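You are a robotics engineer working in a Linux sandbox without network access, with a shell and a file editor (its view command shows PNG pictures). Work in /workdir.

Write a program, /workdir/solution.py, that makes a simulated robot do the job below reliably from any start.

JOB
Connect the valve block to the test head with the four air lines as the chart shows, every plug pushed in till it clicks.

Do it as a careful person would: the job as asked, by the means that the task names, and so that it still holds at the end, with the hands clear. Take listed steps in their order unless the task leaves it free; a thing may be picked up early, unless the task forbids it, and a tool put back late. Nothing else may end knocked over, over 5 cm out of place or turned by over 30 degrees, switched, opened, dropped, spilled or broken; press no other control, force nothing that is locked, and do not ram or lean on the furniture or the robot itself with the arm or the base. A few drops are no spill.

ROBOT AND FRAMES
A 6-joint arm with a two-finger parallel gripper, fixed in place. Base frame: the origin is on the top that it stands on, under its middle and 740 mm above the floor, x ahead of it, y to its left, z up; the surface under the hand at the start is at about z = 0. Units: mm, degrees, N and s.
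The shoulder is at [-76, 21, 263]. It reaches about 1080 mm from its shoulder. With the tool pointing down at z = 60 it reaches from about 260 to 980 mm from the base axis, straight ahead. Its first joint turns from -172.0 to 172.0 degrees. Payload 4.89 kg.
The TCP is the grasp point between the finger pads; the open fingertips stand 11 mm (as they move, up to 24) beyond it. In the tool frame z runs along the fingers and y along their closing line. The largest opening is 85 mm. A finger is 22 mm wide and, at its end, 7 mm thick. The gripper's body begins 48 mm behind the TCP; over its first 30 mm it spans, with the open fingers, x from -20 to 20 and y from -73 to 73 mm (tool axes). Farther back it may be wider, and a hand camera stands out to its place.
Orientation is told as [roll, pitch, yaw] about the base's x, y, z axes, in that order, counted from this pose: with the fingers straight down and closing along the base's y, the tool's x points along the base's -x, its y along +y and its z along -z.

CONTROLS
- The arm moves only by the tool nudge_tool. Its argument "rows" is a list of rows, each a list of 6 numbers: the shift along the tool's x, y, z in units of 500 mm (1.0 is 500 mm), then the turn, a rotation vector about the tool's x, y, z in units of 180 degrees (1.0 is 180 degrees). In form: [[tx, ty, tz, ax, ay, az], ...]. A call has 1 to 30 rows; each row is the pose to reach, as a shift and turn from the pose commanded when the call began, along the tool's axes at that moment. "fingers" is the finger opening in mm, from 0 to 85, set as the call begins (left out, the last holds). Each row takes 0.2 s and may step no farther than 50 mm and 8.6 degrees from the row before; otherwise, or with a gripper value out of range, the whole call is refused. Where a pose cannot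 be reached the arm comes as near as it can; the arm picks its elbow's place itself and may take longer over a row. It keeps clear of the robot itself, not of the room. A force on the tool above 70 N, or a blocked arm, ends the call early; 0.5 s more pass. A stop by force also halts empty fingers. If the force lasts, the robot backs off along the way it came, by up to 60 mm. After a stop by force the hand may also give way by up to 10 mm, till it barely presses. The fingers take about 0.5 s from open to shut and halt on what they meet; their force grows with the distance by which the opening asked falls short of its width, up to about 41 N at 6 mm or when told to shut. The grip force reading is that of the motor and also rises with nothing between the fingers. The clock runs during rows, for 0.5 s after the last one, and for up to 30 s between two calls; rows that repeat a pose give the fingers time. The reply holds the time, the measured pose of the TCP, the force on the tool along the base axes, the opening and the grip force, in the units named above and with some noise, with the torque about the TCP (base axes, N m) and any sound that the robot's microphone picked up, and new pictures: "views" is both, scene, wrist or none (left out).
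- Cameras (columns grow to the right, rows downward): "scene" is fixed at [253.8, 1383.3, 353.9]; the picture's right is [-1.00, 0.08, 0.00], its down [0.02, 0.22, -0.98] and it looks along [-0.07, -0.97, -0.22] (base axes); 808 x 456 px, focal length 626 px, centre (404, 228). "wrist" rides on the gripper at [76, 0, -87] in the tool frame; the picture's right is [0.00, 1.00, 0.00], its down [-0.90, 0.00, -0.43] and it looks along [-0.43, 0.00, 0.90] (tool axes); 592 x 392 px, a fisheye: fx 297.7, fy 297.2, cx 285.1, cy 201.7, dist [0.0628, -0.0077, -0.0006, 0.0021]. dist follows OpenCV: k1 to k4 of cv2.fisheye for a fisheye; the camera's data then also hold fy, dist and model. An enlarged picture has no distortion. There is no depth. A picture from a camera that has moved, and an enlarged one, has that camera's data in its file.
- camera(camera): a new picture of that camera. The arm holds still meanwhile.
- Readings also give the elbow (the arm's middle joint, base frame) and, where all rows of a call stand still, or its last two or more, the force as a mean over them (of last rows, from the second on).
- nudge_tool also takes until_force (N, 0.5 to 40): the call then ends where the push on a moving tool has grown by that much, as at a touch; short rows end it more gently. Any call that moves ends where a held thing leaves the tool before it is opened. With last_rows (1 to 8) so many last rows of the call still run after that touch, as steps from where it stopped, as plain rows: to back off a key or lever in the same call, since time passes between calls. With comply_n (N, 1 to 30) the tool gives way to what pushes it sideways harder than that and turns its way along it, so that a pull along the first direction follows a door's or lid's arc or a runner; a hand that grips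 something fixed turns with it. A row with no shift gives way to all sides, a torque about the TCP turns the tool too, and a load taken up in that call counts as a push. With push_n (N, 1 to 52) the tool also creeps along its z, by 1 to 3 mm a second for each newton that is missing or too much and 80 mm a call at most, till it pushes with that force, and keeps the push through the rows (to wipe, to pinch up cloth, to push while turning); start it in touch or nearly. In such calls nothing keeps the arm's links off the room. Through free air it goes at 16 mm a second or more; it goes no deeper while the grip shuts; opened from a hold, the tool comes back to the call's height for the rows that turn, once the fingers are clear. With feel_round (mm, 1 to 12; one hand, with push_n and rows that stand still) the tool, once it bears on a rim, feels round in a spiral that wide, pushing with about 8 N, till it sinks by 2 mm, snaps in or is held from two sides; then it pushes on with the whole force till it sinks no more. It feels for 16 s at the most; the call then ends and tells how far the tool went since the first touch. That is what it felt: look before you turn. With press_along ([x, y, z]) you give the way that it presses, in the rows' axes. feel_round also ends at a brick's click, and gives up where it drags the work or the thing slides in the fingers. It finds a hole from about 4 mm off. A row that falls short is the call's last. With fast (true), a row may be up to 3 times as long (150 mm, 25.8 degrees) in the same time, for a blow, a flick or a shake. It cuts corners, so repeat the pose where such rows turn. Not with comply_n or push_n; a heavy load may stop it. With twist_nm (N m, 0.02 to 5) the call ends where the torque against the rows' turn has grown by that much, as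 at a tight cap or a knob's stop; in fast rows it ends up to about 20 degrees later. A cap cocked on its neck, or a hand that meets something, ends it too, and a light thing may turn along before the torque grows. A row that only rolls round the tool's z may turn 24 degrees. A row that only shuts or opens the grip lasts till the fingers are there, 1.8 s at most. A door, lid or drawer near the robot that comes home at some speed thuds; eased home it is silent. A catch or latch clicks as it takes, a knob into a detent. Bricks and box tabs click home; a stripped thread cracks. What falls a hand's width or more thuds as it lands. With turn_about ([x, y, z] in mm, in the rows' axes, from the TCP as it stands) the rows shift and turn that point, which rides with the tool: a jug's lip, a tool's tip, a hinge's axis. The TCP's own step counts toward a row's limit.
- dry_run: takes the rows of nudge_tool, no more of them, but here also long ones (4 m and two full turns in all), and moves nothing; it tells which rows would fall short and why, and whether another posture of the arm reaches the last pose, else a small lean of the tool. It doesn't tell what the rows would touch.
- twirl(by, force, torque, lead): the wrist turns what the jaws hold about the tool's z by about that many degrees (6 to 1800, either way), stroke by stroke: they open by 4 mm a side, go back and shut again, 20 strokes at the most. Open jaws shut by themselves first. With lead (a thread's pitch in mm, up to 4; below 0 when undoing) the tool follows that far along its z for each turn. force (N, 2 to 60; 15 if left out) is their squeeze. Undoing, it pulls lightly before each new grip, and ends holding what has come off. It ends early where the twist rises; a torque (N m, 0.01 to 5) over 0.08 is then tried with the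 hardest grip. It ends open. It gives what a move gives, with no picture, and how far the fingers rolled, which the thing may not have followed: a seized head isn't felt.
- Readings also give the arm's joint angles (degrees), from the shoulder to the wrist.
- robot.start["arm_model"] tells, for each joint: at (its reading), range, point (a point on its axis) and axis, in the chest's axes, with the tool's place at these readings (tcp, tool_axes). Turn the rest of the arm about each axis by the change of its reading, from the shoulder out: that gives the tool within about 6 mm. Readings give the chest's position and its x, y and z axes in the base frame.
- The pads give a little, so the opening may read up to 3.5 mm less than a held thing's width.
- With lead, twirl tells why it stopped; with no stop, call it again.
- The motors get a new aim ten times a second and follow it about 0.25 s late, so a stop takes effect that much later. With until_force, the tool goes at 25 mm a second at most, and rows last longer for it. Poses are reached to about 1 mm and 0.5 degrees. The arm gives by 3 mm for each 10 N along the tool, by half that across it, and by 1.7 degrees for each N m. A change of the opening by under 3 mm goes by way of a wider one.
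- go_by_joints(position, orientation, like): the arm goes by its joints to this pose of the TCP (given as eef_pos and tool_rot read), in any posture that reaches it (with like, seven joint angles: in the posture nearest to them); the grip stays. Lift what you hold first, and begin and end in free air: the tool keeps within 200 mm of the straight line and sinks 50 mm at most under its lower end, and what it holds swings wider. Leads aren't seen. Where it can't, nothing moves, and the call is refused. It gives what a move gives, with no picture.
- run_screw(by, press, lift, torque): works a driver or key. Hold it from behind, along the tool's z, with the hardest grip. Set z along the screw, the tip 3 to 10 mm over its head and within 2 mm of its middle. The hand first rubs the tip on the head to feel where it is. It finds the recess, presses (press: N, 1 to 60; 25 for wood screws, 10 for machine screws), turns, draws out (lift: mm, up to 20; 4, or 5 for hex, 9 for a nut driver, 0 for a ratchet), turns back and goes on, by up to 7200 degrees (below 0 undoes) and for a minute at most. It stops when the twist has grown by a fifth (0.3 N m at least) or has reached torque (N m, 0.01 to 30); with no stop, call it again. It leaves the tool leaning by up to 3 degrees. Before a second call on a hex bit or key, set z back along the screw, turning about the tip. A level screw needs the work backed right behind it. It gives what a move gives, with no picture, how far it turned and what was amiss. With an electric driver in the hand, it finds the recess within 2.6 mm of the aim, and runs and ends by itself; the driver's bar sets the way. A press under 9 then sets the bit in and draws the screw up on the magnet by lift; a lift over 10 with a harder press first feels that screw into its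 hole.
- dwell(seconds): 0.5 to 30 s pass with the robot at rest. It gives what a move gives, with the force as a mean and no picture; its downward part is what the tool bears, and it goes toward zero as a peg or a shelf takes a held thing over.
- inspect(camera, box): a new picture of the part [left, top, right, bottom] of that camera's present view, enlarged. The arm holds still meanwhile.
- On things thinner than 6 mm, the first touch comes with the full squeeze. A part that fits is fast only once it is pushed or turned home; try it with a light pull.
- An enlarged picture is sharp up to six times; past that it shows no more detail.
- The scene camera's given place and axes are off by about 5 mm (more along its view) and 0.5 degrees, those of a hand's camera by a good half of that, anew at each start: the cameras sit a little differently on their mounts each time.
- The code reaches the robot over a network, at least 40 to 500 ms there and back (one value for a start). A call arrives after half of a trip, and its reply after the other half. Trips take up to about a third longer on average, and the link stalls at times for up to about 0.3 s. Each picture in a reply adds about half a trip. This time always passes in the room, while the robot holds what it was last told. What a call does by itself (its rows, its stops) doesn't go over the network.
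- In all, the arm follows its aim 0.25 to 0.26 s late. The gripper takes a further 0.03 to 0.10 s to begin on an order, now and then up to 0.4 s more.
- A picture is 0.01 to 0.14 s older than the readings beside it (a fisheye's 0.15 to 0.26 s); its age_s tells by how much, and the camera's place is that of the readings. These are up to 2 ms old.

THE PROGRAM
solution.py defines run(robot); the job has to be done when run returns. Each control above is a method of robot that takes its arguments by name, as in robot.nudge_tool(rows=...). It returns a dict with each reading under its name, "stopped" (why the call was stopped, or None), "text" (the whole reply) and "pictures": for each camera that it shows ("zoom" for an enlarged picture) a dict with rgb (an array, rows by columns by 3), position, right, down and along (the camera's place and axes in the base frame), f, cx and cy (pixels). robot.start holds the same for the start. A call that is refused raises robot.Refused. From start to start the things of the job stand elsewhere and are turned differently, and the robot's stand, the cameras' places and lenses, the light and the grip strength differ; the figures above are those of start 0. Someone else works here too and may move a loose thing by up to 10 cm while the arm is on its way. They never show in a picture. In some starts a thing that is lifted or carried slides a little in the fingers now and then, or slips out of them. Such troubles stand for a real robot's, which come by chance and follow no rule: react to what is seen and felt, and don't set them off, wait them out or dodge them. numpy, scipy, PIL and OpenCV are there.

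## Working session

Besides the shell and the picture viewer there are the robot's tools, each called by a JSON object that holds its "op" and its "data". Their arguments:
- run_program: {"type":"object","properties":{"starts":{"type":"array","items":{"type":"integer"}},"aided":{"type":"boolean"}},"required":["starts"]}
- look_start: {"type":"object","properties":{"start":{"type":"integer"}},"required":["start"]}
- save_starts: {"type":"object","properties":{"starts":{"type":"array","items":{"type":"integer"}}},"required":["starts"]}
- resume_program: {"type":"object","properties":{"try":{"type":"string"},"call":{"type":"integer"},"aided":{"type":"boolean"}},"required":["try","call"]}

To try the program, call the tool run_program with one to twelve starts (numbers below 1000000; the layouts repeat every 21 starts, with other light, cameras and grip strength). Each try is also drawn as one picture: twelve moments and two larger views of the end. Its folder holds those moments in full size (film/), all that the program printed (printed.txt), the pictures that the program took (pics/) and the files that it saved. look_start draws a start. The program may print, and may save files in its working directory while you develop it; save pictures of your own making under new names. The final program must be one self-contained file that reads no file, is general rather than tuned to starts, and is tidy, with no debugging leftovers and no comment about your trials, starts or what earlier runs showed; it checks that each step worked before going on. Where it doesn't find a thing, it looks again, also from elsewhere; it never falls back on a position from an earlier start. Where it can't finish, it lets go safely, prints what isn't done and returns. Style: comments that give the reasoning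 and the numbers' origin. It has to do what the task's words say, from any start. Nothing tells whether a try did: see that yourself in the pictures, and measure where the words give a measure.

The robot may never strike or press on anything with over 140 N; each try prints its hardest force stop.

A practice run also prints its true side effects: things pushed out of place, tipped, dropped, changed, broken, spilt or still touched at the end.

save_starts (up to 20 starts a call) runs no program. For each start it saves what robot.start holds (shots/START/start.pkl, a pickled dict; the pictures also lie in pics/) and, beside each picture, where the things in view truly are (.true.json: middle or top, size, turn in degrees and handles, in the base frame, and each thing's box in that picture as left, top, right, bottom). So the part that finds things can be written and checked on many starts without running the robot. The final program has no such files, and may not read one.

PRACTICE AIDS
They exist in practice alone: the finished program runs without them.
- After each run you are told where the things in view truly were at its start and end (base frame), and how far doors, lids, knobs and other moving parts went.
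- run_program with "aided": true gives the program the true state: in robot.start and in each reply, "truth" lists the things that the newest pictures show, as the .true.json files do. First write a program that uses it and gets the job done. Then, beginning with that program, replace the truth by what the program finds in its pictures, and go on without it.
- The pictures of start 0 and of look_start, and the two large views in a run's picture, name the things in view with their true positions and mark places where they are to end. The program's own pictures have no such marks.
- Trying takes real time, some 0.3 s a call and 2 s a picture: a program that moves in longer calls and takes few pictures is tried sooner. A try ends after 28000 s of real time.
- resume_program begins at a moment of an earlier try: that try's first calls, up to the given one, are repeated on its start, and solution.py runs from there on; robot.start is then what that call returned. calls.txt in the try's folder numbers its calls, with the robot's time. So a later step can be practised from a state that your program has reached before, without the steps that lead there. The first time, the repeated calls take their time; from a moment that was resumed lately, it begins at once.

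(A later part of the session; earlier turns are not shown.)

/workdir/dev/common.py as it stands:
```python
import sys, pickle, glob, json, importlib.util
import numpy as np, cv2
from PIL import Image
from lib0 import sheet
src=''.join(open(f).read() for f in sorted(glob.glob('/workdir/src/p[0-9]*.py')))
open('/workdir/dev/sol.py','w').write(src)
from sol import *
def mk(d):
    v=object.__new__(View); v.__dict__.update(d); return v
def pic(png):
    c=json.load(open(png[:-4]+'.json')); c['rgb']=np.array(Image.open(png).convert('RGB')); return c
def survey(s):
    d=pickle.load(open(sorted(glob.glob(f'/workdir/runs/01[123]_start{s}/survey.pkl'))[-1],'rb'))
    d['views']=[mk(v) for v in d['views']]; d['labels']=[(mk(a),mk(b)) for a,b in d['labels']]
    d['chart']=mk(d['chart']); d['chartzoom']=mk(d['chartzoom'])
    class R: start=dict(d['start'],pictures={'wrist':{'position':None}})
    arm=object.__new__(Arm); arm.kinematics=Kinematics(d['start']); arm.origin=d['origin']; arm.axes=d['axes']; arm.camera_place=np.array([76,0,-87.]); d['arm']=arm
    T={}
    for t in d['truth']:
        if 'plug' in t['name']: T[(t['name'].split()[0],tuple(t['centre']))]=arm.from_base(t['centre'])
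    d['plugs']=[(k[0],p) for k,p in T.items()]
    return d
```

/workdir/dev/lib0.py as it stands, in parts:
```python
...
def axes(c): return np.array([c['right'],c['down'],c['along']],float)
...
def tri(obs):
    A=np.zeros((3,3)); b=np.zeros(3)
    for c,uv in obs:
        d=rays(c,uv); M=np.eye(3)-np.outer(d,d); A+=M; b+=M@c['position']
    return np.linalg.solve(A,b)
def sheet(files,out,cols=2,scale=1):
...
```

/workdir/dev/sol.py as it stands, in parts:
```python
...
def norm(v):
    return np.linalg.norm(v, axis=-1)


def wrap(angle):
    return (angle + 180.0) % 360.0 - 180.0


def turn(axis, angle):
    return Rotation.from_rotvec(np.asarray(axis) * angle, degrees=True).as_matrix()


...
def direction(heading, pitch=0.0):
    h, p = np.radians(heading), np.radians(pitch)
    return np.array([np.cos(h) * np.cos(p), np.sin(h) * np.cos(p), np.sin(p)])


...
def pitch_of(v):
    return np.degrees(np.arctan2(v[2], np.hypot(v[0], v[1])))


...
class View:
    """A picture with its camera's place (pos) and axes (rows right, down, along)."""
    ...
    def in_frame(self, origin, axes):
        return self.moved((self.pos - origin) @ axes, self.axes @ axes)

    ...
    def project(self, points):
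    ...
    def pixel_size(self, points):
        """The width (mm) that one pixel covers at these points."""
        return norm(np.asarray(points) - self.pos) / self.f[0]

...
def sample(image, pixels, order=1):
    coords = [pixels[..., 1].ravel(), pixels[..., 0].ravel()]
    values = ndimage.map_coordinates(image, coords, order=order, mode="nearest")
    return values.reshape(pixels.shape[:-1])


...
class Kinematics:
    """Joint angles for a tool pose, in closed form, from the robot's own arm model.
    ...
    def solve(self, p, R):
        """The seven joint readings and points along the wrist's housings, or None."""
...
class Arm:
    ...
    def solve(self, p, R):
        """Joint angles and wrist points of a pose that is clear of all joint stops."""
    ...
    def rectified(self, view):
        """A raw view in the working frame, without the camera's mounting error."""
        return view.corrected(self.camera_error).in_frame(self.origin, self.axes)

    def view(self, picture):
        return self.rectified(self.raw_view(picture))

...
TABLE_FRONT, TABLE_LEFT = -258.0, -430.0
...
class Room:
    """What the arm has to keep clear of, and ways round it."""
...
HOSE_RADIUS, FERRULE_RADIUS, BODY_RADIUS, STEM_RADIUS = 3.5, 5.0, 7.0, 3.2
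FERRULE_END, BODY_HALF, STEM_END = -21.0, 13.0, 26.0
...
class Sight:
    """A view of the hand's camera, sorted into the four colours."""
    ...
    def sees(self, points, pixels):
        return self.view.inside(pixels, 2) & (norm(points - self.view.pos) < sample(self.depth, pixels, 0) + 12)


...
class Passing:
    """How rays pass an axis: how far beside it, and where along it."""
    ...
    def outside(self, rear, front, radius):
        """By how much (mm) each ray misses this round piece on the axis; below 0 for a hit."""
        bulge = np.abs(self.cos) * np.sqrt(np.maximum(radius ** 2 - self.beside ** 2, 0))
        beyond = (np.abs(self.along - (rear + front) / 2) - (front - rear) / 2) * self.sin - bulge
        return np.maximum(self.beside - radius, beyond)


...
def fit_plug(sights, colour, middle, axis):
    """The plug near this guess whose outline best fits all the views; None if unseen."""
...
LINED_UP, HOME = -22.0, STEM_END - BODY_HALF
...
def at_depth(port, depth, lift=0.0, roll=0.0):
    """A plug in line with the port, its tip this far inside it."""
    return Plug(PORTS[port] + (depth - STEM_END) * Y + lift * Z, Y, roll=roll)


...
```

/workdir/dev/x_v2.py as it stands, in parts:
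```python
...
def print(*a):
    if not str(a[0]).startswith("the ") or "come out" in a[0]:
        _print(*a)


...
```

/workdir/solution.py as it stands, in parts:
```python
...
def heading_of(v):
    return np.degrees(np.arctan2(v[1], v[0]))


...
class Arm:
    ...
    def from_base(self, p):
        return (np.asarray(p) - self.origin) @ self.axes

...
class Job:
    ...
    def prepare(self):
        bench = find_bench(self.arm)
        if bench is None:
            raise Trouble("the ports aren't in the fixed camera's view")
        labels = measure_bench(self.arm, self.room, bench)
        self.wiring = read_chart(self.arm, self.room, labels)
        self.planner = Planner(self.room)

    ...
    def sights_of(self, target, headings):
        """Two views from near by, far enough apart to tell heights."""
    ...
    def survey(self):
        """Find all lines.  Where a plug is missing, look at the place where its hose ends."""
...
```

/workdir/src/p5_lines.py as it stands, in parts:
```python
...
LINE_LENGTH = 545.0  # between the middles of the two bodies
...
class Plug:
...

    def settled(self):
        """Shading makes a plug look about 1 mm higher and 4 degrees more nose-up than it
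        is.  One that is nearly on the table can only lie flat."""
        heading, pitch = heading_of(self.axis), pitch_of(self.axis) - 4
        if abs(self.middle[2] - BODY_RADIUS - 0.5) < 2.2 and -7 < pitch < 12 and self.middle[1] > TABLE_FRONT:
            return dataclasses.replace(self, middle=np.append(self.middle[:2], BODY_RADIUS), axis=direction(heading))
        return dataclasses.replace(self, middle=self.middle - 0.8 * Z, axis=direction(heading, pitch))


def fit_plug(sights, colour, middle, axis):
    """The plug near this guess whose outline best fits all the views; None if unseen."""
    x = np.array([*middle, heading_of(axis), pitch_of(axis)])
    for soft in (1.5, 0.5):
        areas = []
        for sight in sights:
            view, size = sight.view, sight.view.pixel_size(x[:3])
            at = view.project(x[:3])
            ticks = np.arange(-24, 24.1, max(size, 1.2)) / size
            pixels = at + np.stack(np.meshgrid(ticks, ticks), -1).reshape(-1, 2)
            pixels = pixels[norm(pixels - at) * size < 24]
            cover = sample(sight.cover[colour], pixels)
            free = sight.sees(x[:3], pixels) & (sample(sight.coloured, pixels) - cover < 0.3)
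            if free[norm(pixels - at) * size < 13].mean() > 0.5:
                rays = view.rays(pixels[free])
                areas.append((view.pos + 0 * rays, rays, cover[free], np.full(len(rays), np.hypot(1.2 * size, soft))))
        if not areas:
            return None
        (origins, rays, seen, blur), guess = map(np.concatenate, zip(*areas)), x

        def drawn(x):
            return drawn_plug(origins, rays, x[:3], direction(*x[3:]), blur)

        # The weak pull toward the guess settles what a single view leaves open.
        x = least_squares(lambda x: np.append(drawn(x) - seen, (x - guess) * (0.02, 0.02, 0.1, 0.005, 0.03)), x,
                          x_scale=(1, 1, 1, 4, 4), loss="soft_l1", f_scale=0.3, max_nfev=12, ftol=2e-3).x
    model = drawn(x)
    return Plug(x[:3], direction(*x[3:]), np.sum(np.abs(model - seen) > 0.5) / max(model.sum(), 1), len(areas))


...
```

```bash
cd /workdir; cat > dev/r1.py <<'E'
from common import *
import os,re
def load(run):
    log=pickle.load(open(f'runs/{run}/log.pkl','rb')); B=log[0]
    arm=object.__new__(Arm); arm.kinematics=Kinematics(B['start']); arm.origin=B['origin']; arm.axes=B['axes']; arm.camera_error=B['err']
    room=Room(arm); room.chart=B['chart']; room.margin=15
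    T={int(l.split()[0]):float(l.split()[1]) for l in open(f'runs/{run}/calls.txt') if l.split()[0].isdigit()}
    pics=sorted((int(os.path.basename(f).split('_')[0]),f) for f in glob.glob(f'runs/{run}/pics/*_wrist.png'))
    return log,arm,room,T,pics
M=np.array([[0,1,0],[-.903,0,-.43],[-.43,0,.903]])
def sight(f,arm,room,gap=85):
    raw=View(pic(f)); v=arm.rectified(raw); r=raw.in_frame(arm.origin,arm.axes)
    R=r.axes.T@M; p=r.pos-R@np.array([76,0,-87.])
    return Sight(v,room,(p,R),gap)
if __name__=='__main__':
  out=[]
  for run in sys.argv[1:]:
    log,arm,room,T,pics=load(run); t=0
    for i,e in enumerate(log):
        if e['kind']=='survey': t=e['t']; first=True; lines=e['lines']
        if e['kind']=='connect' and e.get('result') is not None and first:
            first=False
            fs=[f for n,f in pics if T.get(n,0)>t+0.5][:2]
            S=[sight(f,arm,room) for f in fs]; m=e['course'][0]
            ax=min(lines[e['colour']][1],key=lambda p:norm(p[0]-m))[1]
            P=fit_plug(S,e['colour'],m,ax)
            if P is None or norm(P.middle-m)>15: continue
            loc=[((s.view.pos-P.middle)@P.frame).round().astype(int).tolist() for s in S]
            print(run[4:],round(t),e['colour'][0],e['port'],P.middle.round(1),'pitch',round(pitch_of(P.axis),1),'mis',round(P.misfit,2),loc)
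            out.append((run,fs,e['colour'],m,ax))
  pickle.dump(out,open('dev/close.pkl','wb'))
E
python dev/r1.py 021_start11 021_start12 021_start14 021_start4
```

```text
start11 29 y 4 [ 502.6 -214.9    7.4] pitch 4.6 mis 0.0 [[-341, 244, 438], [-132, -30, 389]]
start11 75 r 5 [ 394.1 -180.3   10.7] pitch 3.8 mis 0.0 [[-13, -51, 357], [-203, 184, 411]]
start11 138 b 6 [375.9 -86.8  11.1] pitch 4.0 mis 0.02 [[-13, -166, 354], [-220, 103, 413]]
start11 225 b 6 [379.2 -89.5   6.3] pitch 1.3 mis 0.0 [[-36, -155, 380], [-200, 134, 385]]
start11 289 g 2 [-147.1   -5.6    7. ] pitch 2.1 mis 0.0 [[-455, 0, 186], [-483, 203, 408]]
start11 377 b 0 [-122.1  -99.     7.3] pitch 2.3 mis 0.0 [[-128, 127, 382], [-179, -206, 414]]
start11 419 g 7 [484.6 -20.6   6.3] pitch 3.0 mis 0.0 [[-554, 129, 402], [-225, 219, 387]]
start11 511 g 7 [491.4 -27.9   7. ] pitch 2.6 mis 0.0 [[-236, -69, 383], [-229, 250, 427]]
start11 991 g 7 [ 526.2 -137.     5.3] pitch -3.9 mis 0.46 [[-283, 98, 320], [-221, -63, 343]]
start12 29 b 6 [ 312.5 -106.3    6.7] pitch 2.6 mis 0.0 [[-145, 154, 420], [38, -135, 375]]
start12 121 r 5 [ 476.1 -195.1    8.6] pitch -0.6 mis 0.01 [[28, 56, 191], [-135, -90, 352]]
start12 164 g 7 [474.5 -75.8   7.6] pitch -1.5 mis 0.01 [[-261, 67, 144], [-124, -169, 380]]
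start12 252 g 7 [478.4 -80.    6.8] pitch 0.9 mis 0.0 [[-146, -145, 395], [-316, 128, 394]]
start12 495 y 1 [-182.2  -93.6    2.9] pitch -35.3 mis 0.85 [[-673, 11, -9], [-458, -203, 149]]
start14 43 y 4 [ 497.6 -206.2   11. ] pitch 2.7 mis 0.0 [[-519, -44, 370], [-344, 242, 418]]
start14 96 r 5 [ 407.7 -145.2    6.3] pitch 2.4 mis 0.0 [[-37, -87, 353], [-226, 154, 410]]
start14 151 b 6 [ 360.  -108.3    6.4] pitch 1.4 mis 0.0 [[51, -138, 350], [-256, 13, 401]]
start14 229 g 2 [-174.2 -102.8    7.9] pitch 2.2 mis 0.0 [[-519, 139, 393], [-315, -120, 386]]
start14 326 y 1 [-145.4 -194.     7.2] pitch 2.2 mis 0.0 [[-92, -8, 391], [-149, -319, 387]]
start14 373 b 0 [-98.8 -17.1   6.6] pitch 3.5 mis 0.0 [[-173, 161, 385], [-138, -168, 410]]
start4 36 b 6 [335.1 -87.6   7.6] pitch 3.8 mis 0.0 [[-157, 148, 412], [6, -152, 370]]
start4 89 r 5 [ 377.2 -214.     7.8] pitch 1.0 mis 0.0 [[-11, -25, 348], [-235, 190, 400]]
start4 399 g 7 [420.  -96.3   5.1] pitch 4.4 mis 0.52 [[-13, 57, 343], [-24, -150, 354]]
start4 559 g 2 [-89.5 -45.7   7.8] pitch 1.3 mis 0.0 [[-231, 4, 110], [-100, 153, 381]]
start4 594 b 0 [ -65.9 -243.4   10. ] pitch 2.9 mis 0.0 [[-218, 94, 187], [-20, 55, 180]]
```

```bash
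cd /workdir; ls runs/021_start11/pics | grep -E '^(09[0-9]|1[01][0-9])_.*png' | tr '\n' ' '; python - <<'E'
import pickle
print([e['t'] for e in pickle.load(open('runs/021_start11/log.pkl','rb')) if e['kind']=='survey'][:4])
E
sed -n '95,100p' runs/021_start11/calls.txt; head -5 runs/021_start11/calls.txt
```

```text
117_wrist.png [28.6, 75.3, 138.4, 225.1]
95 126.0 s dry_run
96 126.2 s dry_run
97 126.3 s dry_run
98 128.7 s nudge_tool
99 129.2 s dry_run
100 135.2 s nudge_tool
1 0.1 s inspect
2 0.5 s dry_run
3 4.1 s nudge_tool
4 4.2 s inspect
5 4.5 s dry_run
```

```bash
cd /workdir; cat > dev/x_c2.py <<'E'


import pickle


def run(robot):
    job = Job(robot)
    job.prepare()
    job.survey()
    arm, out = job.arm, []
    for colour, line in job.lines.items():
        for plug in line.plugs:
            for off in (0, 180):
                h = heading_of(plug.axis) + off
                got = []
                def sight(places, target, headings):
                    s = Job.sight(job, places, target, headings)
                    if s:
                        got.append((s[0].view.__dict__, arm.pose, [(t["name"], arm.from_base(t["centre"]), t.get("tilt")) for t in arm.reply["truth"] if "plug" in t["name"]]))
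                    return s
                job.sight = sight
                job.sights_of(plug.middle, (h, h + 40, h - 40))
                out.append(dict(colour=colour, guess=(plug.middle, plug.axis), off=off, views=got))
    pickle.dump(dict(out=out, origin=arm.origin, axes=arm.axes, chart=job.room.chart, start={k: v for k, v in robot.start.items() if k != "pictures"}), open("close.pkl", "wb"))
E
cat src/p*.py dev/x_c2.py > solution.py
```

```text
(no output)
```

{"op": "run_program", "data": {"starts": [11,12,14,16], "aided": true}}

```text
start 11: the program ran to its end; ended at 247 s after 706 calls; force stops 0; side effects: none; picture: runs/024_start11/film.png
truly, at the start (base frame, mm): blue air line middle [472.0, 315.0, 4.0]; blue air plug middle [748.0, 307.0, 7.0], turned 85.0 degrees; blue air plug middle [195.0, 322.0, 7.0], turned 87.0 degrees; yellow air line middle [345.0, 449.0, 4.0]; yellow air plug middle [622.0, 448.0, 7.0], turned -82.0 degrees; yellow air plug middle [69.0, 449.0, 7.0], turned 88.0 degrees; green air line middle [449.0, 263.0, 4.0]; green air plug middle [724.0, 239.0, 7.0], turned 77.0 degrees; green air plug middle [173.0, 287.0, 7.0], turned 82.0 degrees; red air line middle [454.0, 421.0, 4.0]; red air plug middle [730.0, 426.0, 7.0], turned 88.0 degrees; red air plug middle [177.0, 417.0, 7.0], turned -88.0 degrees; air line chart middle [790.0, -5.0, 133.0], turned -147.0 degrees
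truly, at the end (base frame, mm): blue air line middle [472.0, 315.0, 4.0]; blue air plug middle [748.0, 307.0, 7.0], turned 85.0 degrees; blue air plug middle [195.0, 322.0, 7.0], turned 87.0 degrees; yellow air line middle [345.0, 449.0, 4.0]; yellow air plug middle [622.0, 448.0, 7.0], turned -82.0 degrees; yellow air plug middle [69.0, 449.0, 7.0], turned 88.0 degrees; green air line middle [449.0, 263.0, 4.0]; green air plug middle [724.0, 239.0, 7.0], turned 77.0 degrees; green air plug middle [173.0, 287.0, 7.0], turned 82.0 degrees; red air line middle [454.0, 421.0, 4.0]; red air plug middle [730.0, 426.0, 7.0], turned 88.0 degrees; red air plug middle [177.0, 417.0, 7.0], turned -88.0 degrees; air line chart middle [790.0, -5.0, 133.0], turned -147.0 degrees

start 12: the program ran to its end; ended at 244 s after 725 calls; force stops 0; side effects: none; picture: runs/024_start12/film.png
truly, at the start (base frame, mm): blue air line middle [533.0, 379.0, 7.0]; blue air plug middle [795.0, 454.0, 7.0], turned 115.0 degrees; blue air plug middle [261.0, 342.0, 7.0], turned -84.0 degrees; yellow air line middle [502.0, 342.0, 5.0]; yellow air plug middle [776.0, 361.0, 7.0], turned -93.0 degrees; yellow air plug middle [246.0, 257.0, 7.0], turned 133.0 degrees; green air line middle [376.0, 307.0, 4.0]; green air plug middle [652.0, 304.0, 7.0], turned 80.0 degrees; green air plug middle [99.0, 311.0, 7.0], turned 87.0 degrees; red air line middle [436.0, 382.0, 7.0]; red air plug middle [711.0, 374.0, 7.0], turned -93.0 degrees; red air plug middle [162.0, 416.0, 7.0], turned 81.0 degrees
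truly, at the end (base frame, mm): blue air line middle [533.0, 379.0, 7.0]; blue air plug middle [795.0, 454.0, 7.0], turned 115.0 degrees; blue air plug middle [261.0, 342.0, 7.0], turned -84.0 degrees; yellow air line middle [502.0, 342.0, 5.0]; yellow air plug middle [776.0, 361.0, 7.0], turned -93.0 degrees; green air line middle [376.0, 307.0, 4.0]; green air plug middle [652.0, 304.0, 7.0], turned 80.0 degrees; green air plug middle [99.0, 311.0, 7.0], turned 87.0 degrees; red air line middle [436.0, 382.0, 7.0]; red air plug middle [711.0, 374.0, 7.0], turned -93.0 degrees; red air plug middle [162.0, 416.0, 7.0], turned 81.0 degrees

start 14: the program ran to its end; ended at 491 s after 912 calls; force stops 0; side effects: none; picture: runs/024_start14/film.png
truly, at the start (base frame, mm): blue air line middle [315.0, -526.0, 4.0]; blue air plug middle [270.0, -799.0, 7.0], turned 173.0 degrees; blue air plug middle [395.0, -263.0, 7.0], turned 155.0 degrees; yellow air line middle [494.0, -396.0, 4.0]; yellow air plug middle [495.0, -672.0, 7.0], turned -172.0 degrees; yellow air plug middle [494.0, -119.0, 7.0], turned -2.0 degrees; green air line middle [370.0, -526.0, 5.0]; green air plug middle [388.0, -802.0, 7.0], turned -179.0 degrees; green air plug middle [314.0, -258.0, 8.0], turned 36.0 degrees; red air line middle [439.0, -491.0, 4.0]; red air plug middle [448.0, -767.0, 7.0], turned -1.0 degrees; red air plug middle [430.0, -214.0, 7.0], turned -177.0 degrees
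truly, at the end (base frame, mm): blue air line middle [315.0, -526.0, 4.0]; blue air plug middle [270.0, -799.0, 7.0], turned 173.0 degrees; blue air plug middle [395.0, -263.0, 7.0], turned 155.0 degrees; yellow air line middle [494.0, -396.0, 4.0]; yellow air plug middle [495.0, -672.0, 7.0], turned -172.0 degrees; yellow air plug middle [494.0, -119.0, 7.0], turned -2.0 degrees; green air line middle [370.0, -526.0, 5.0]; green air plug middle [388.0, -802.0, 7.0], turned -179.0 degrees; green air plug middle [314.0, -258.0, 8.0], turned 36.0 degrees; red air line middle [439.0, -491.0, 4.0]; red air plug middle [448.0, -767.0, 7.0], turned -1.0 degrees; red air plug middle [430.0, -214.0, 7.0], turned -177.0 degrees; air line chart middle [44.0, -855.0, 133.0], turned 114.0 degrees

start 16: the program ran to its end; ended at 191 s after 250 calls; force stops 0; side effects: none; picture: runs/024_start16/film.png
truly, at the start (base frame, mm): blue air line middle [451.0, -563.0, 4.0]; blue air plug middle [402.0, -834.0, 7.0], turned -19.0 degrees; blue air plug middle [518.0, -295.0, 7.0], turned -21.0 degrees; yellow air line middle [421.0, -414.0, 4.0]; yellow air plug middle [407.0, -691.0, 7.0], turned -6.0 degrees; yellow air plug middle [434.0, -138.0, 7.0], turned -7.0 degrees; green air line middle [312.0, -610.0, 4.0]; green air plug middle [273.0, -883.0, 7.0], turned -17.0 degrees; green air plug middle [352.0, -336.0, 7.0], turned -11.0 degrees; red air line middle [480.0, -537.0, 8.0]; red air plug middle [507.0, -813.0, 7.0], turned 3.0 degrees; red air plug middle [441.0, -263.0, 7.0], turned -175.0 degrees
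truly, at the end (base frame, mm): blue air line middle [451.0, -563.0, 4.0]; blue air plug middle [402.0, -834.0, 7.0], turned -19.0 degrees; blue air plug middle [518.0, -295.0, 7.0], turned -21.0 degrees; yellow air line middle [421.0, -414.0, 4.0]; yellow air plug middle [407.0, -691.0, 7.0], turned -6.0 degrees; yellow air plug middle [434.0, -138.0, 7.0], turned -7.0 degrees; green air line middle [312.0, -610.0, 4.0]; green air plug middle [273.0, -883.0, 7.0], turned -17.0 degrees; green air plug middle [352.0, -336.0, 7.0], turned -11.0 degrees; red air line middle [480.0, -537.0, 8.0]; red air plug middle [507.0, -813.0, 7.0], turned 3.0 degrees; red air plug middle [441.0, -263.0, 7.0], turned -175.0 degrees; air line chart middle [63.0, -884.0, 133.0], turned 108.0 degrees
```

```bash
cd /workdir; cat > dev/r2.py <<'E'
from common import *
def cases():
  for s in (11,12,14,16):
    D=pickle.load(open(f'runs/024_start{s}/close.pkl','rb'))
    arm=object.__new__(Arm); arm.kinematics=Kinematics(D['start']); arm.origin=D['origin']; arm.axes=D['axes']
    room=Room(arm); room.chart=D['chart']
    for o in D['out']:
        if len(o['views'])<2: continue
        S=[Sight(mk(v),room,pose,85) for v,pose,_ in o['views']]
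        T=min([t for v in o['views'] for t in v[2] if t[0].startswith(o['colour'])],key=lambda t:norm(t[1]-o['guess'][0]))
        yield s,o,S,T,room
if __name__=='__main__':
  ims=[]
  for s,o,S,T,room in cases():
    P=fit_plug(S,o['colour'],*o['guess'])
    if P is None: print(s,'none'); continue
    e=(P.middle+2.5*P.axis-T[1])@turn(Z,heading_of(P.axis))
    loc=[((x.view.pos-P.middle)@turn(Z,heading_of(P.axis))).round().astype(int).tolist() for x in S]
    print(s,o['colour'][0],o['off'],'err',e.round(1),'pitch',round(pitch_of(P.axis),1),T[2],'mis',round(P.misfit,2),loc)
    if pitch_of(P.axis)>10:
        for x in S:
            u=x.view.project(P.middle).round().astype(int); im=cv2.getRectSubPix(x.view.rgb,(90,90),tuple(map(float,u))); ims.append(cv2.resize(im,(270,270),interpolation=cv2.INTER_CUBIC))
  if ims: sheet(ims[:18],'dev/a.png',6)
E
python dev/r2.py
```

```text
11 r 0 err [-0.5  0.6  0.5] pitch 0.3 90 mis 0.0 [[-30, -55, 188], [-31, 58, 192]]
11 r 180 err [0.  0.  0.1] pitch -4.0 90 mis 0.02 [[31, 61, 188], [35, -57, 193]]
11 r 180 err [ 0.  -0.1 -0. ] pitch -3.1 90 mis 0.01 [[33, 55, 191], [30, -61, 190]]
11 y 0 err [ 0.3 -0.4 -0. ] pitch -0.0 90 mis 0.0 [[-28, -52, 192], [-28, 60, 192]]
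11 y 180 err [ 0.2 -0.8 -0.4] pitch -2.2 90 mis 0.0 [[31, 55, 190], [33, -60, 192]]
11 y 0 err [-0.5  0.8 -0.4] pitch -0.1 90 mis 0.0 [[-31, 60, 192], [-32, -55, 190]]
11 y 180 err [-0.2  0.4 -0.1] pitch -2.0 90 mis 0.0 [[32, -60, 192], [31, 53, 190]]
11 g 0 err [0.  0.5 0.6] pitch 1.0 90 mis 0.0 [[-32, 59, 192], [-30, -55, 189]]
11 g 180 err [ 0.1 -0.1 -0.7] pitch -7.4 90 mis 0.02 [[34, -56, 192], [31, 60, 191]]
11 g 180 err [-1.5  0.2 -2.2] pitch -15.8 90 mis 0.01 [[116, -51, 191], [26, -62, 193]]
11 b 0 err [-0.5 -0.  -0.6] pitch 0.5 90 mis 0.0 [[-29, -54, 192], [-29, 63, 192]]
11 b 180 err [-0.9 -0.5 -1. ] pitch -9.3 90 mis 0.0 [[33, 9, 190], [31, -60, 192]]
11 b 0 err [ 0.4  1.  -0.9] pitch 0.7 90 mis 0.0 [[-33, 60, 191], [-29, -56, 191]]
11 b 180 err [ 0.2  0.8 -0.6] pitch -4.0 90 mis 0.01 [[33, -59, 192], [32, 55, 191]]
12 r 0 err [-0.5  0.7 -0.2] pitch -0.1 91 mis 0.0 [[-28, 59, 192], [-28, -55, 195]]
12 r 180 err [-0.   0.6 -1. ] pitch -4.8 91 mis 0.01 [[33, -58, 193], [29, 57, 191]]
12 r 180 err [ 0.1  0.  -1.1] pitch -4.7 89 mis 0.01 [[29, -59, 195], [30, 53, 193]]
12 y 0 err [-0.6 -0.1 -0.9] pitch -0.5 90 mis 0.0 [[-26, -61, 189], [-31, 59, 191]]
12 y 180 err [ 0.3 -0.4 -1. ] pitch -1.5 90 mis 0.01 [[31, 58, 196], [31, -55, 193]]
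12 y 0 err [ 1.2  0.3 -0.5] pitch -0.4 87 mis 0.0 [[-155, 82, 264], [-117, -55, 192]]
12 y 180 err [ 1.4 -1.4  4.1] pitch -7.9 87 mis 0.0 [[54, 99, 341], [26, -57, 185]]
12 g 0 err [-0.6  0.3 -0.1] pitch 0.5 90 mis 0.0 [[-28, -58, 193], [-29, 61, 188]]
12 g 180 err [-0.4  0.2 -1.9] pitch -9.6 90 mis 0.01 [[32, 9, 191], [26, -62, 191]]
12 g 0 err [-0.1 -0.1 -0.5] pitch 0.7 90 mis 0.0 [[-31, 55, 198], [-26, -56, 192]]
12 g 180 err [ 0.2 -0.3 -0.5] pitch -6.6 90 mis 0.01 [[31, -58, 195], [28, 58, 194]]
12 b 0 err [-0.2 -0.1 -0.3] pitch 1.1 90 mis 0.0 [[-117, -38, 191], [-40, -11, 264]]
12 b 180 err [ 0.3 -0.6 -0.8] pitch -2.8 90 mis 0.02 [[31, 55, 192], [31, -57, 193]]
12 b 0 err [-0.4  0.5 -1.9] pitch 0.1 90 mis 0.0 [[-25, 55, 193], [-30, -58, 196]]
12 b 180 err [ 0.  -0.5 -0.3] pitch -6.5 90 mis 0.01 [[30, -57, 191], [30, 60, 196]]
14 r 0 err [ 0.3  0.9 -0.6] pitch 0.1 90 mis 0.0 [[-29, 60, 186], [-26, -57, 186]]
14 r 180 err [0.5 0.2 0.2] pitch -3.9 90 mis 0.01 [[31, -57, 186], [28, 55, 185]]
14 r 0 err [-0.7  0.2  0. ] pitch 0.3 90 mis 0.0 [[-28, -55, 188], [-27, 57, 186]]
14 r 180 err [-0.6 -0.2 -0.5] pitch -3.2 90 mis 0.01 [[28, 56, 187], [29, -58, 187]]
14 y 0 err [ 0.5  0.2 -0.5] pitch -0.4 90 mis 0.0 [[-28, -56, 187], [-27, 59, 186]]
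14 y 180 err [ 0.6 -0.2 -0.4] pitch -1.6 90 mis 0.01 [[30, 55, 187], [32, -58, 187]]
14 y 180 err [-0.4 -1.  -0.3] pitch -1.9 90 mis 0.0 [[30, 57, 185], [30, -57, 183]]
14 g 0 err [-0.3  0.2 -0.8] pitch -3.2 87 mis 0.0 [[-28, -55, 186], [-113, -36, 186]]
14 g 180 err [-1.5 -0.5 -1.1] pitch -13.7 87 mis 0.01 [[27, -59, 186], [32, 7, 186]]
14 g 0 err [-0.2 -0.3 -0.6] pitch 0.4 90 mis 0.0 [[-26, -57, 185], [-29, 57, 187]]
14 g 180 err [ 0.1 -0.4 -0.5] pitch -7.2 90 mis 0.01 [[30, 56, 187], [31, -58, 187]]
14 b 180 err [-0.   0.  -0.3] pitch -7.3 90 mis 0.02 [[114, 58, 188], [29, -60, 187]]
14 b 0 err [-0.7  0.7 -0.3] pitch 0.4 90 mis 0.0 [[-27, 56, 186], [-27, -57, 187]]
14 b 180 err [-0.3 -0.  -0.6] pitch -3.0 90 mis 0.02 [[31, -58, 186], [29, 56, 186]]
16 r 0 err [-0.2  0.2  0. ] pitch 0.0 90 mis 0.0 [[-115, -59, 185], [-115, 57, 186]]
16 r 0 err [-0.5 -0.2  0.1] pitch 1.8 92 mis 0.0 [[-32, 56, 187], [-31, -59, 188]]
16 r 180 err [ 0.7 -0.8  0.5] pitch -3.3 92 mis 0.01 [[29, -54, 189], [33, 57, 185]]
16 y 0 err [-0.6  0.6  0.4] pitch 0.3 90 mis 0.0 [[-30, 56, 186], [-30, -56, 186]]
16 y 180 err [ 0.4 -0.3  0.1] pitch -2.2 90 mis 0.0 [[32, -59, 187], [35, 57, 187]]
16 y 0 err [-0.7  0.2  0.3] pitch -0.3 90 mis 0.0 [[-29, -56, 187], [-31, 57, 187]]
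16 y 180 err [ 0.3 -0.3  2. ] pitch -2.1 90 mis 0.0 [[31, 59, 184], [31, -7, 186]]
16 g 0 err [-0.5  0.3  0.4] pitch 1.0 90 mis 0.0 [[-157, -80, 255], [-53, 99, 338]]
16 g 180 err [-0.6 -0.  -2.1] pitch -15.7 90 mis 0.01 [[114, -46, 186], [27, -60, 188]]
16 g 0 err [-0.2  0.2 -0.2] pitch -1.2 90 mis 0.02 [[-115, 55, 186], [-26, -107, 185]]
16 g 180 err [-0.  -0.7 -0.8] pitch -7.8 90 mis 0.01 [[35, -56, 187], [32, 58, 187]]
16 b 0 err [-0.1  0.4 -0.1] pitch 1.6 90 mis 0.0 [[-32, 55, 187], [-32, -59, 186]]
16 b 180 err [ 0.9 -0.8 -0.1] pitch -4.1 90 mis 0.01 [[31, -57, 187], [32, 57, 186]]
16 b 0 err [-0.1  0.8  0.5] pitch 1.3 90 mis 0.0 [[-31, -55, 186], [-113, 56, 186]]
16 b 180 err [0.6 0.1 0.3] pitch -3.1 90 mis 0.02 [[30, 60, 187], [32, -53, 187]]
```

```bash
cd /workdir; cat > dev/r3.py <<'E'
from r2 import *
ims=[]; keep=[]
for s,o,S,T,room in cases():
    keep.append((s,o['colour'],o['off'],o['guess'],S,T))
    if o['off']==180 and s in (11,16) and len(ims)<24:
        P=fit_plug(S,o['colour'],*o['guess'])
        x=S[0]; u=x.view.project(P.middle)
        im=cv2.getRectSubPix(x.view.rgb,(80,80),tuple(map(float,u))); ims.append(cv2.resize(im,(240,240),interpolation=cv2.INTER_CUBIC))
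        im=cv2.getRectSubPix((255*x.cover[o['colour']]).astype(np.uint8),(80,80),tuple(map(float,u))); ims.append(np.dstack([cv2.resize(im,(240,240),interpolation=cv2.INTER_CUBIC)]*3))
sheet(ims,'dev/a.png',6)
E
python dev/r3.py
```

```text
(no output)
```

View /workdir/dev/a.png

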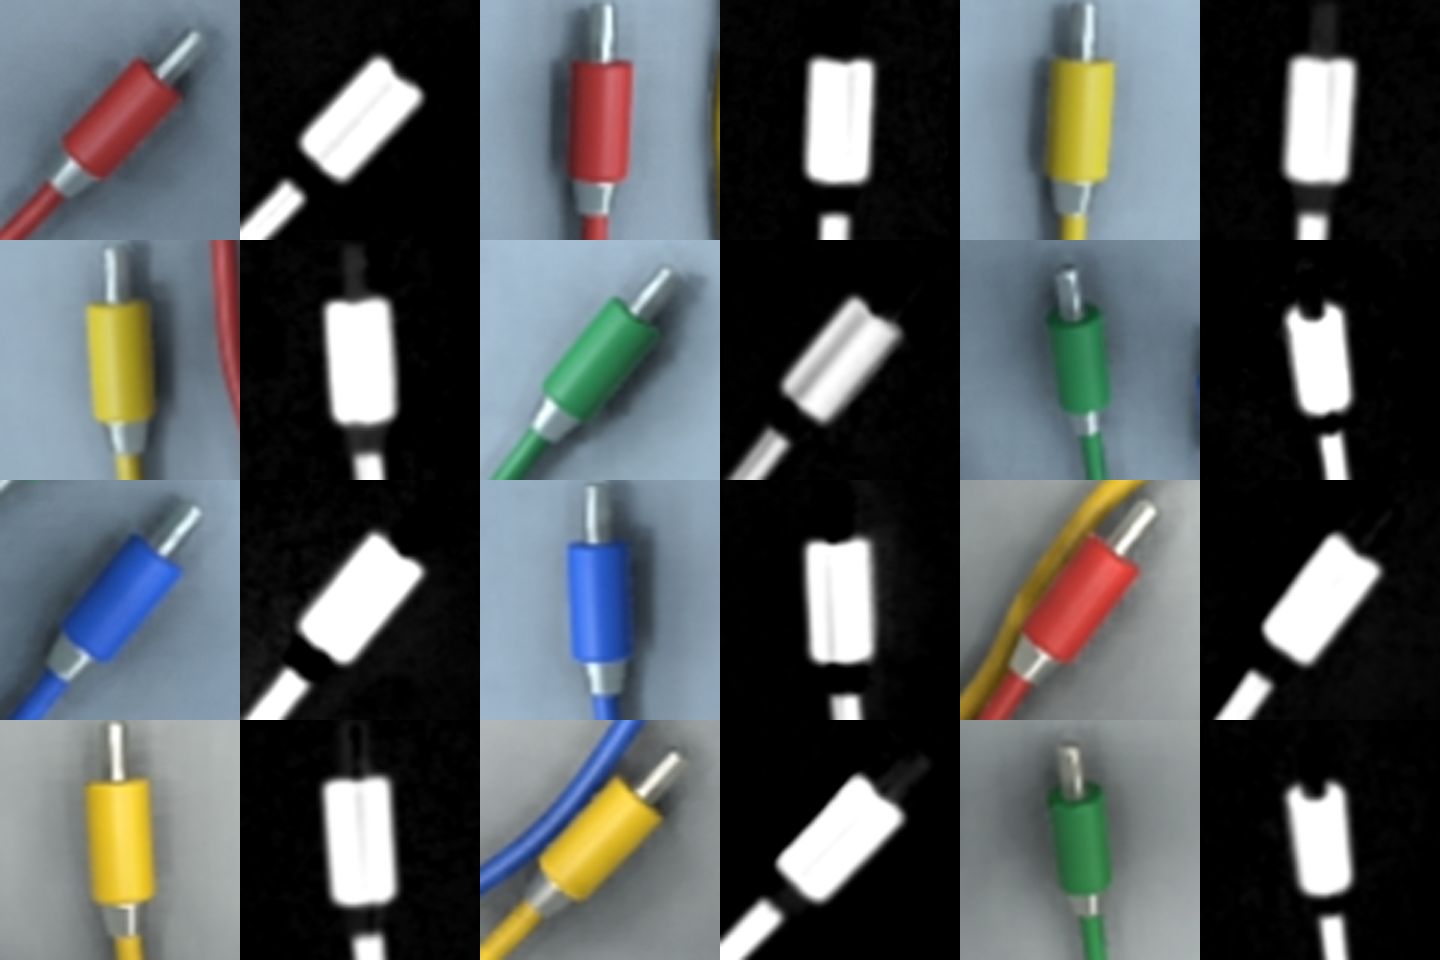

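```bash
cd /workdir; cat > dev/r4.py <<'E'
from r2 import *
import sol,os
if not os.path.exists('dev/close2.pkl'):
    keep=[]
    for s,o,S,T,room in cases():
        for x in S: x.miss=None; x.cover={o['colour']:x.cover[o['colour']]}
        keep.append((s,o['colour'],o['off'],o['guess'],S,T))
    pickle.dump(keep,open('dev/close2.pkl','wb'))
keep=pickle.load(open('dev/close2.pkl','rb'))
def drawn_plug(origins, rays, middle, axis, blur, grow, ferr, hoselen):
    passing = Passing(origins, rays, middle, axis)
    hose, ferrule, body, stem = (0.5 - 0.5 * np.tanh((passing.outside(*part)-g) / blur) for part,g in zip((
        (FERRULE_END - hoselen, FERRULE_END+ferr, HOSE_RADIUS), (FERRULE_END+ferr, -BODY_HALF, FERRULE_RADIUS),
        (-BODY_HALF, BODY_HALF, BODY_RADIUS), (BODY_HALF, STEM_END, STEM_RADIUS)),(grow,-grow,grow,-grow)))
    body = body * (1 - ferrule * (passing.ahead < -BODY_HALF)) * (1 - stem * (passing.ahead > BODY_HALF))
    return np.maximum(body, hose)
def fit(sights, colour, middle, axis, wg, wf, R=24):
    x = np.array([*middle, heading_of(axis), pitch_of(axis),0,0])
    for soft in (1.5, 0.5):
        areas = []
        for sight in sights:
            view, size = sight.view, sight.view.pixel_size(x[:3])
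            at = view.project(x[:3])
            ticks = np.arange(-R, R+.1, max(size, 1.2)) / size
            pixels = at + np.stack(np.meshgrid(ticks, ticks), -1).reshape(-1, 2)
            pixels = pixels[norm(pixels - at) * size < R]
            cover = sample(sight.cover[colour], pixels)
            free = sight.sees(x[:3], pixels) & (sample(sight.coloured, pixels) - cover < 0.3)
            if free[norm(pixels - at) * size < 13].mean() > 0.5:
                rays = view.rays(pixels[free])
                areas.append((view.pos + 0 * rays, rays, cover[free], np.full(len(rays), np.hypot(1.2 * size, soft))))
        (origins, rays, seen, blur), guess = map(np.concatenate, zip(*areas)), x*(1,1,1,1,1,0,0)
        def drawn(x): return drawn_plug(origins, rays, x[:3], direction(*x[3:5]), blur, x[5],x[6],25)
        x = least_squares(lambda x: np.append(drawn(x) - seen, (x - guess) * (0.02, 0.02, 0.1, 0.005, 0.03,wg,wf)), x,
                          x_scale=(1, 1, 1, 4, 4,.5,1), loss="soft_l1", f_scale=0.3, max_nfev=12, ftol=2e-3).x
    return x
for wg,wf,R in ((50,50,24),(.1,50,24),(.1,.1,24),(.1,.1,30)):
    out={0:[],180:[]}
    for s,c,off,g,S,T in keep:
        x=fit(S,c,*g,wg,wf,R); e=(x[:3]+2.5*direction(*x[3:5])-T[1])@turn(Z,x[3])
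        out[off].append([*e,x[4],x[5],x[6]])
    for off,v in out.items(): v=np.array(v); print(wg,wf,R,off,v.mean(0).round(2),v.std(0).round(2),np.abs(v[:,3]).max().round(1))
E
python dev/r4.py
```

```text
50 50 24 0 [-0.22  0.31 -0.25  0.22  0.   -0.  ] [0.43 0.37 0.54 0.94 0.   0.  ] 3.2
50 50 24 180 [ 0.02 -0.23 -0.36 -5.54  0.   -0.  ] [0.6  0.46 1.13 3.86 0.   0.  ] 15.8
0.1 50 24 0 [-0.22  0.31 -0.28  0.33  0.04 -0.  ] [0.43 0.37 0.58 0.87 0.17 0.  ] 2.7
0.1 50 24 180 [ 0.03 -0.24 -0.37 -5.59  0.02 -0.  ] [0.6  0.45 1.04 3.15 0.14 0.  ] 15.4
0.1 0.1 24 0 [-0.14  0.32 -0.39 -0.13  0.08 -0.49] [0.43 0.36 0.62 1.01 0.17 0.24] 4.0
0.1 0.1 24 180 [ 0.41 -0.22 -0.33 -0.75  0.08 -2.39] [0.41 0.43 0.62 0.92 0.15 0.74] 3.1
0.1 0.1 30 0 [-0.14  0.32 -0.34  0.1   0.02 -0.4 ] [0.43 0.36 0.62 0.89 0.17 0.23] 3.6
0.1 0.1 30 180 [ 0.45 -0.26 -0.16 -0.27  0.02 -2.26] [0.44 0.43 0.71 0.98 0.14 0.3 ] 2.6
```

```bash
cd /workdir; cat > dev/r5.py <<'E'
from r2 import *
import sol
keep=pickle.load(open('dev/close2.pkl','rb'))
def mkd(FE,rr):
  def drawn_plug(origins, rays, middle, axis, blur):
    passing = Passing(origins, rays, middle, axis)
    hose, ferrule, body, stem, neck = (0.5 - 0.5 * np.tanh(passing.outside(*part) / blur) for part in (
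        (FE - 15, FE, HOSE_RADIUS), (FE, -BODY_HALF, FERRULE_RADIUS),
        (-BODY_HALF, BODY_HALF, BODY_RADIUS), (BODY_HALF, STEM_END, STEM_RADIUS),(FE,-BODY_HALF,rr)))
    body = body * (1 - ferrule * (passing.ahead < -BODY_HALF)) * (1 - stem * (passing.ahead > BODY_HALF))
    return np.maximum(body, hose*(1-neck*(passing.ahead>FE)))
  return drawn_plug
for FE,rr in ((-21,5),(-21,4),(-21.5,4),(-21.5,5),(-22,4)):
    sol.drawn_plug=mkd(FE,rr); out={0:[],180:[]}
    for s,c,off,g,S,T in keep:
        P=fit_plug(S,c,*g); e=(P.middle+2.5*P.axis-T[1])@turn(Z,heading_of(P.axis))
        out[off].append([*e,pitch_of(P.axis)])
    for off,v in out.items(): v=np.array(v); print(FE,rr,off,v.mean(0).round(2),v.std(0).round(2),np.abs(v[:,3]).max().round(1))
E
python dev/r5.py
```

```text
-21 5 0 [-0.22  0.31 -0.25  0.21] [0.43 0.37 0.54 0.93] 3.2
-21 5 180 [ 0.45 -0.26 -0.11 -0.34] [0.46 0.44 0.89 1.13] 3.2
-21 4 0 [-0.22  0.31 -0.25  0.21] [0.43 0.37 0.54 0.93] 3.2
-21 4 180 [ 0.4  -0.27 -0.09 -0.89] [0.46 0.45 0.95 1.24] 3.8
-21.5 4 0 [-0.13  0.31 -0.33 -0.18] [0.43 0.36 0.55 0.94] 3.8
-21.5 4 180 [ 0.48 -0.26 -0.13 -0.11] [0.45 0.43 0.84 1.25] 3.4
-21.5 5 0 [-0.13  0.31 -0.33 -0.18] [0.43 0.36 0.55 0.94] 3.8
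-21.5 5 180 [ 0.52 -0.25 -0.16  0.27] [0.44 0.43 0.78 1.22] 3.1
-22 4 0 [-0.07  0.32 -0.39 -0.67] [0.43 0.36 0.56 1.01] 4.6
-22 4 180 [ 0.54 -0.25 -0.16  0.75] [0.44 0.42 0.75 1.32] 3.0
```

```bash
cd /workdir; python - <<'E'
p='src/p5_lines.py'; s=open(p).read()
s=s.replace("    return np.maximum(body, hose)\n","    return np.maximum(body, hose * (1 - ferrule * (passing.ahead > FERRULE_END)))\n")
a=s.index("    def settled(self):"); b=s.index("def fit_plug")
s=s[:a]+'''    def settled(self):
        """Pictures tell height and pitch to about 1 mm and 1 degree; a plug that is within
        a few of these of lying flat on the table does so."""
        if abs(self.middle[2] - BODY_RADIUS) > 3 or self.middle[1] < TABLE_FRONT:
            return self
        pitch = pitch_of(self.axis)
        axis = direction(heading_of(self.axis), pitch * (abs(pitch) > 3.5))
        height = np.clip(self.middle[2], BODY_RADIUS, BODY_RADIUS + 25 * abs(axis[2]))
        return dataclasses.replace(self, middle=np.append(self.middle[:2], height), axis=axis)


'''+s[b:]
open(p,'w').write(s)
E
cat > dev/s1.py <<'E'
from common import *
def mkline(c,d):
    l=object.__new__(Line); l.colour=c; l.points=d[0]; l.plugs=[Plug(m,a) for m,a in d[1]]; return l
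def events(runs):
    out=[]
    for run in runs:
        log=pickle.load(open(f'runs/{run}/log.pkl','rb')); W=log[0]['wiring']
        idx=[i for i,e in enumerate(log) if e['kind']=='survey']
        for a,b in zip(idx,idx[1:]):
            ev=[e for e in log[a+1:b] if (e['kind']=='connect' and e.get('result')) or e['kind']=='tow']
            if not ev: continue
            e=ev[-1]; c=e['colour']; L0=mkline(c,log[a]['lines'][c]); L1=mkline(c,log[b]['lines'][c])
            if len(L1.plugs)<2 or len(L0.plugs)<2: continue
            course=e['course']; tied=any(p in log[a]['seated'] for p in W[c])
            if e['kind']=='connect':
                P=min(L0.plugs,key=lambda p:norm(p.middle-course[0])); h=heading_of(P.axis); port=e['port']
                spin=wrap(90-h) if not tied else 90-(h%360 if port<4 else h)
                shift=(at_depth(port,HOME).middle-course[0])*(1,1,0); k=0; rel=False; first=course[0]+shift
            else:
                k=int(norm(course-e['at']).argmin()); shift=e['shift']; spin=e['spin']; rel=True; first=e['after'][0]
            ps=sorted(L1.plugs,key=lambda p:norm(p.middle-first)-norm(p.middle-course[-1]))
            after=L1.course(ps[0].middle,ps[1].middle)
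            if rel and norm(after-course).max()<12: continue
            out.append(dict(name=f"{run[9:]} {log[a]['t']:.0f}",course=course,k=k,shift=shift,spin=spin,tied=tied,rel=rel,after=after,others={c2:d[0] for c2,d in log[a]['lines'].items() if c2!=c}))
    return out
def rod(course, held, shifts, spins, tied, rel, ell=80, mf=0, pw=2.5, free=11, steps=8):
    n, moves = 15, len(shifts)
    at = np.linspace(0, len(course) - 1, n)
    start = np.interp(at, np.arange(len(course)), course[:, 0] + 1j * course[:, 1])
    lengths, pivot = np.abs(np.diff(start)), course[held, 0] + 1j * course[held, 1]
    pinned = np.argsort(np.abs(at - held))[:2]
    x = np.tile([start[0].real, start[0].imag, *np.unwrap(np.angle(np.diff(start)))], (moves, 1))
    bend = np.diff(np.eye(n + 1)[2:], axis=0); L=LINE_LENGTH/(n-1)
    stiffness = ell ** 3 / L ** 2 * bend.T @ bend
    friction = np.array([pw] + [1] * (n - 2) + [pw])
    points, slid = np.tile(start, (moves, 1)), np.full((moves, n), 8.0); bent=np.full((moves,n-2),0.05)
    for t in (*np.linspace(0, 1, steps)[1:], *([None,None] if rel else [1])):
        aims, fixed = points.copy(), np.zeros(n, bool); x0=x.copy()
        fixed[-2:] = tied
        if t is not None:
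            fixed[pinned] = True
            aims[:, pinned] = (pivot + t * (shifts @ (1, 1j, 0)))[:, None] + np.outer(np.exp(1j * np.radians(t * spins)), start[pinned] - pivot)
        rubbing = friction * np.where((t is not None) & (np.abs(at - held) < free), 0.02, 1)
        for _ in range(3):
            links = lengths * np.exp(1j * x[:, 2:])
            slopes = np.concatenate([np.broadcast_to([1, 1j], (moves, n, 2)), 1j * links[:, None] * np.tri(n, n - 1, -1)], 2)
            weighed = slopes.conj().swapaxes(1, 2) * np.where(fixed, 30.0, rubbing / slid)[:, None]
            J=(bend.T*(mf/L/bent)[:,None])@bend
            x += np.linalg.solve((weighed @ slopes).real + stiffness+J, (weighed @ (aims - points)[..., None]).real - stiffness @ x[..., None]-J@(x-x0)[...,None])[..., 0]
            points = np.cumsum(np.column_stack([x[:, :2] @ (1, 1j), lengths * np.exp(1j * x[:, 2:])]), 1)
            slid = np.maximum(np.abs(points - aims), 0.7); bent=np.maximum(np.abs((x-x0)@bend.T),0.01)
    return np.stack([points.real, points.imag], -1)
def pred(e,**kw): return rod(e['course'],e['k'],e['shift'][None],np.array([e['spin']]),e['tied'],e['rel'],**kw)[0]
def err(e,**kw):
    a=e['after'][np.linspace(0,55,15).round().astype(int),:2]; return norm(pred(e,**kw)-a).mean()
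if __name__=='__main__':
    E=events(sys.argv[1:]); print(len(E))
    res=[]
    for ell,mf,pw,free in itertools.product((40,60,80,100,130),(0,3000,10000,30000),(1.5,2.5,5),(11,16)):
        v=np.array([err(e,ell=ell,mf=mf,pw=pw,free=free) for e in E]); res.append((np.minimum(v,60).mean().round(1),np.median(v).round(1),ell,mf,pw,free))
    for r in sorted(res)[:10]: print(*r)
    print([r for r in res if r[2:]==(80,0,2.5,11)])
    _,_,ell,mf,pw,free=sorted(res)[0]
    def top(p): return (int((p[0]+280)*.3),int((60-p[1])*.3))
    ims=[]
    for e in E:
        im=np.full((115,250,3),255,np.uint8); im[-1]=0; im[:,-1]=0; cv2.line(im,top((-430,-258)),top((700,-258)),(0,0,0))
        for pts,col in ((e['course'],(170,170,170)),(e['after'],(0,140,0)),(pred(e,ell=ell,mf=mf,pw=pw,free=free),(255,0,255))): cv2.polylines(im,[np.array([top(a) for a in pts])],False,col,1)
        cv2.putText(im,e['name']+(' T' if e['rel'] else ''),(3,12),0,.4,(0,0,0)); ims.append(im)
    sheet(ims,'dev/a.png',6)
E
time python dev/s1.py 021_start11 021_start12 021_start14 021_start4
```

```text
36
16.9 12.1 130 10000 2.5 16
16.9 12.4 130 10000 1.5 16
17.2 12.1 130 10000 1.5 11
17.3 10.5 130 10000 5 16
17.3 12.1 130 10000 2.5 11
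17.5 10.1 100 10000 1.5 16
17.7 10.2 100 10000 2.5 16
17.7 11.7 130 10000 5 11
18.1 10.9 100 10000 1.5 11
18.1 13.3 130 30000 5 11
[(np.float64(26.8), np.float64(21.7), 80, 0, 2.5, 11)]
real	0m34.415s
user	0m33.698s
sys	0m0.437s
```

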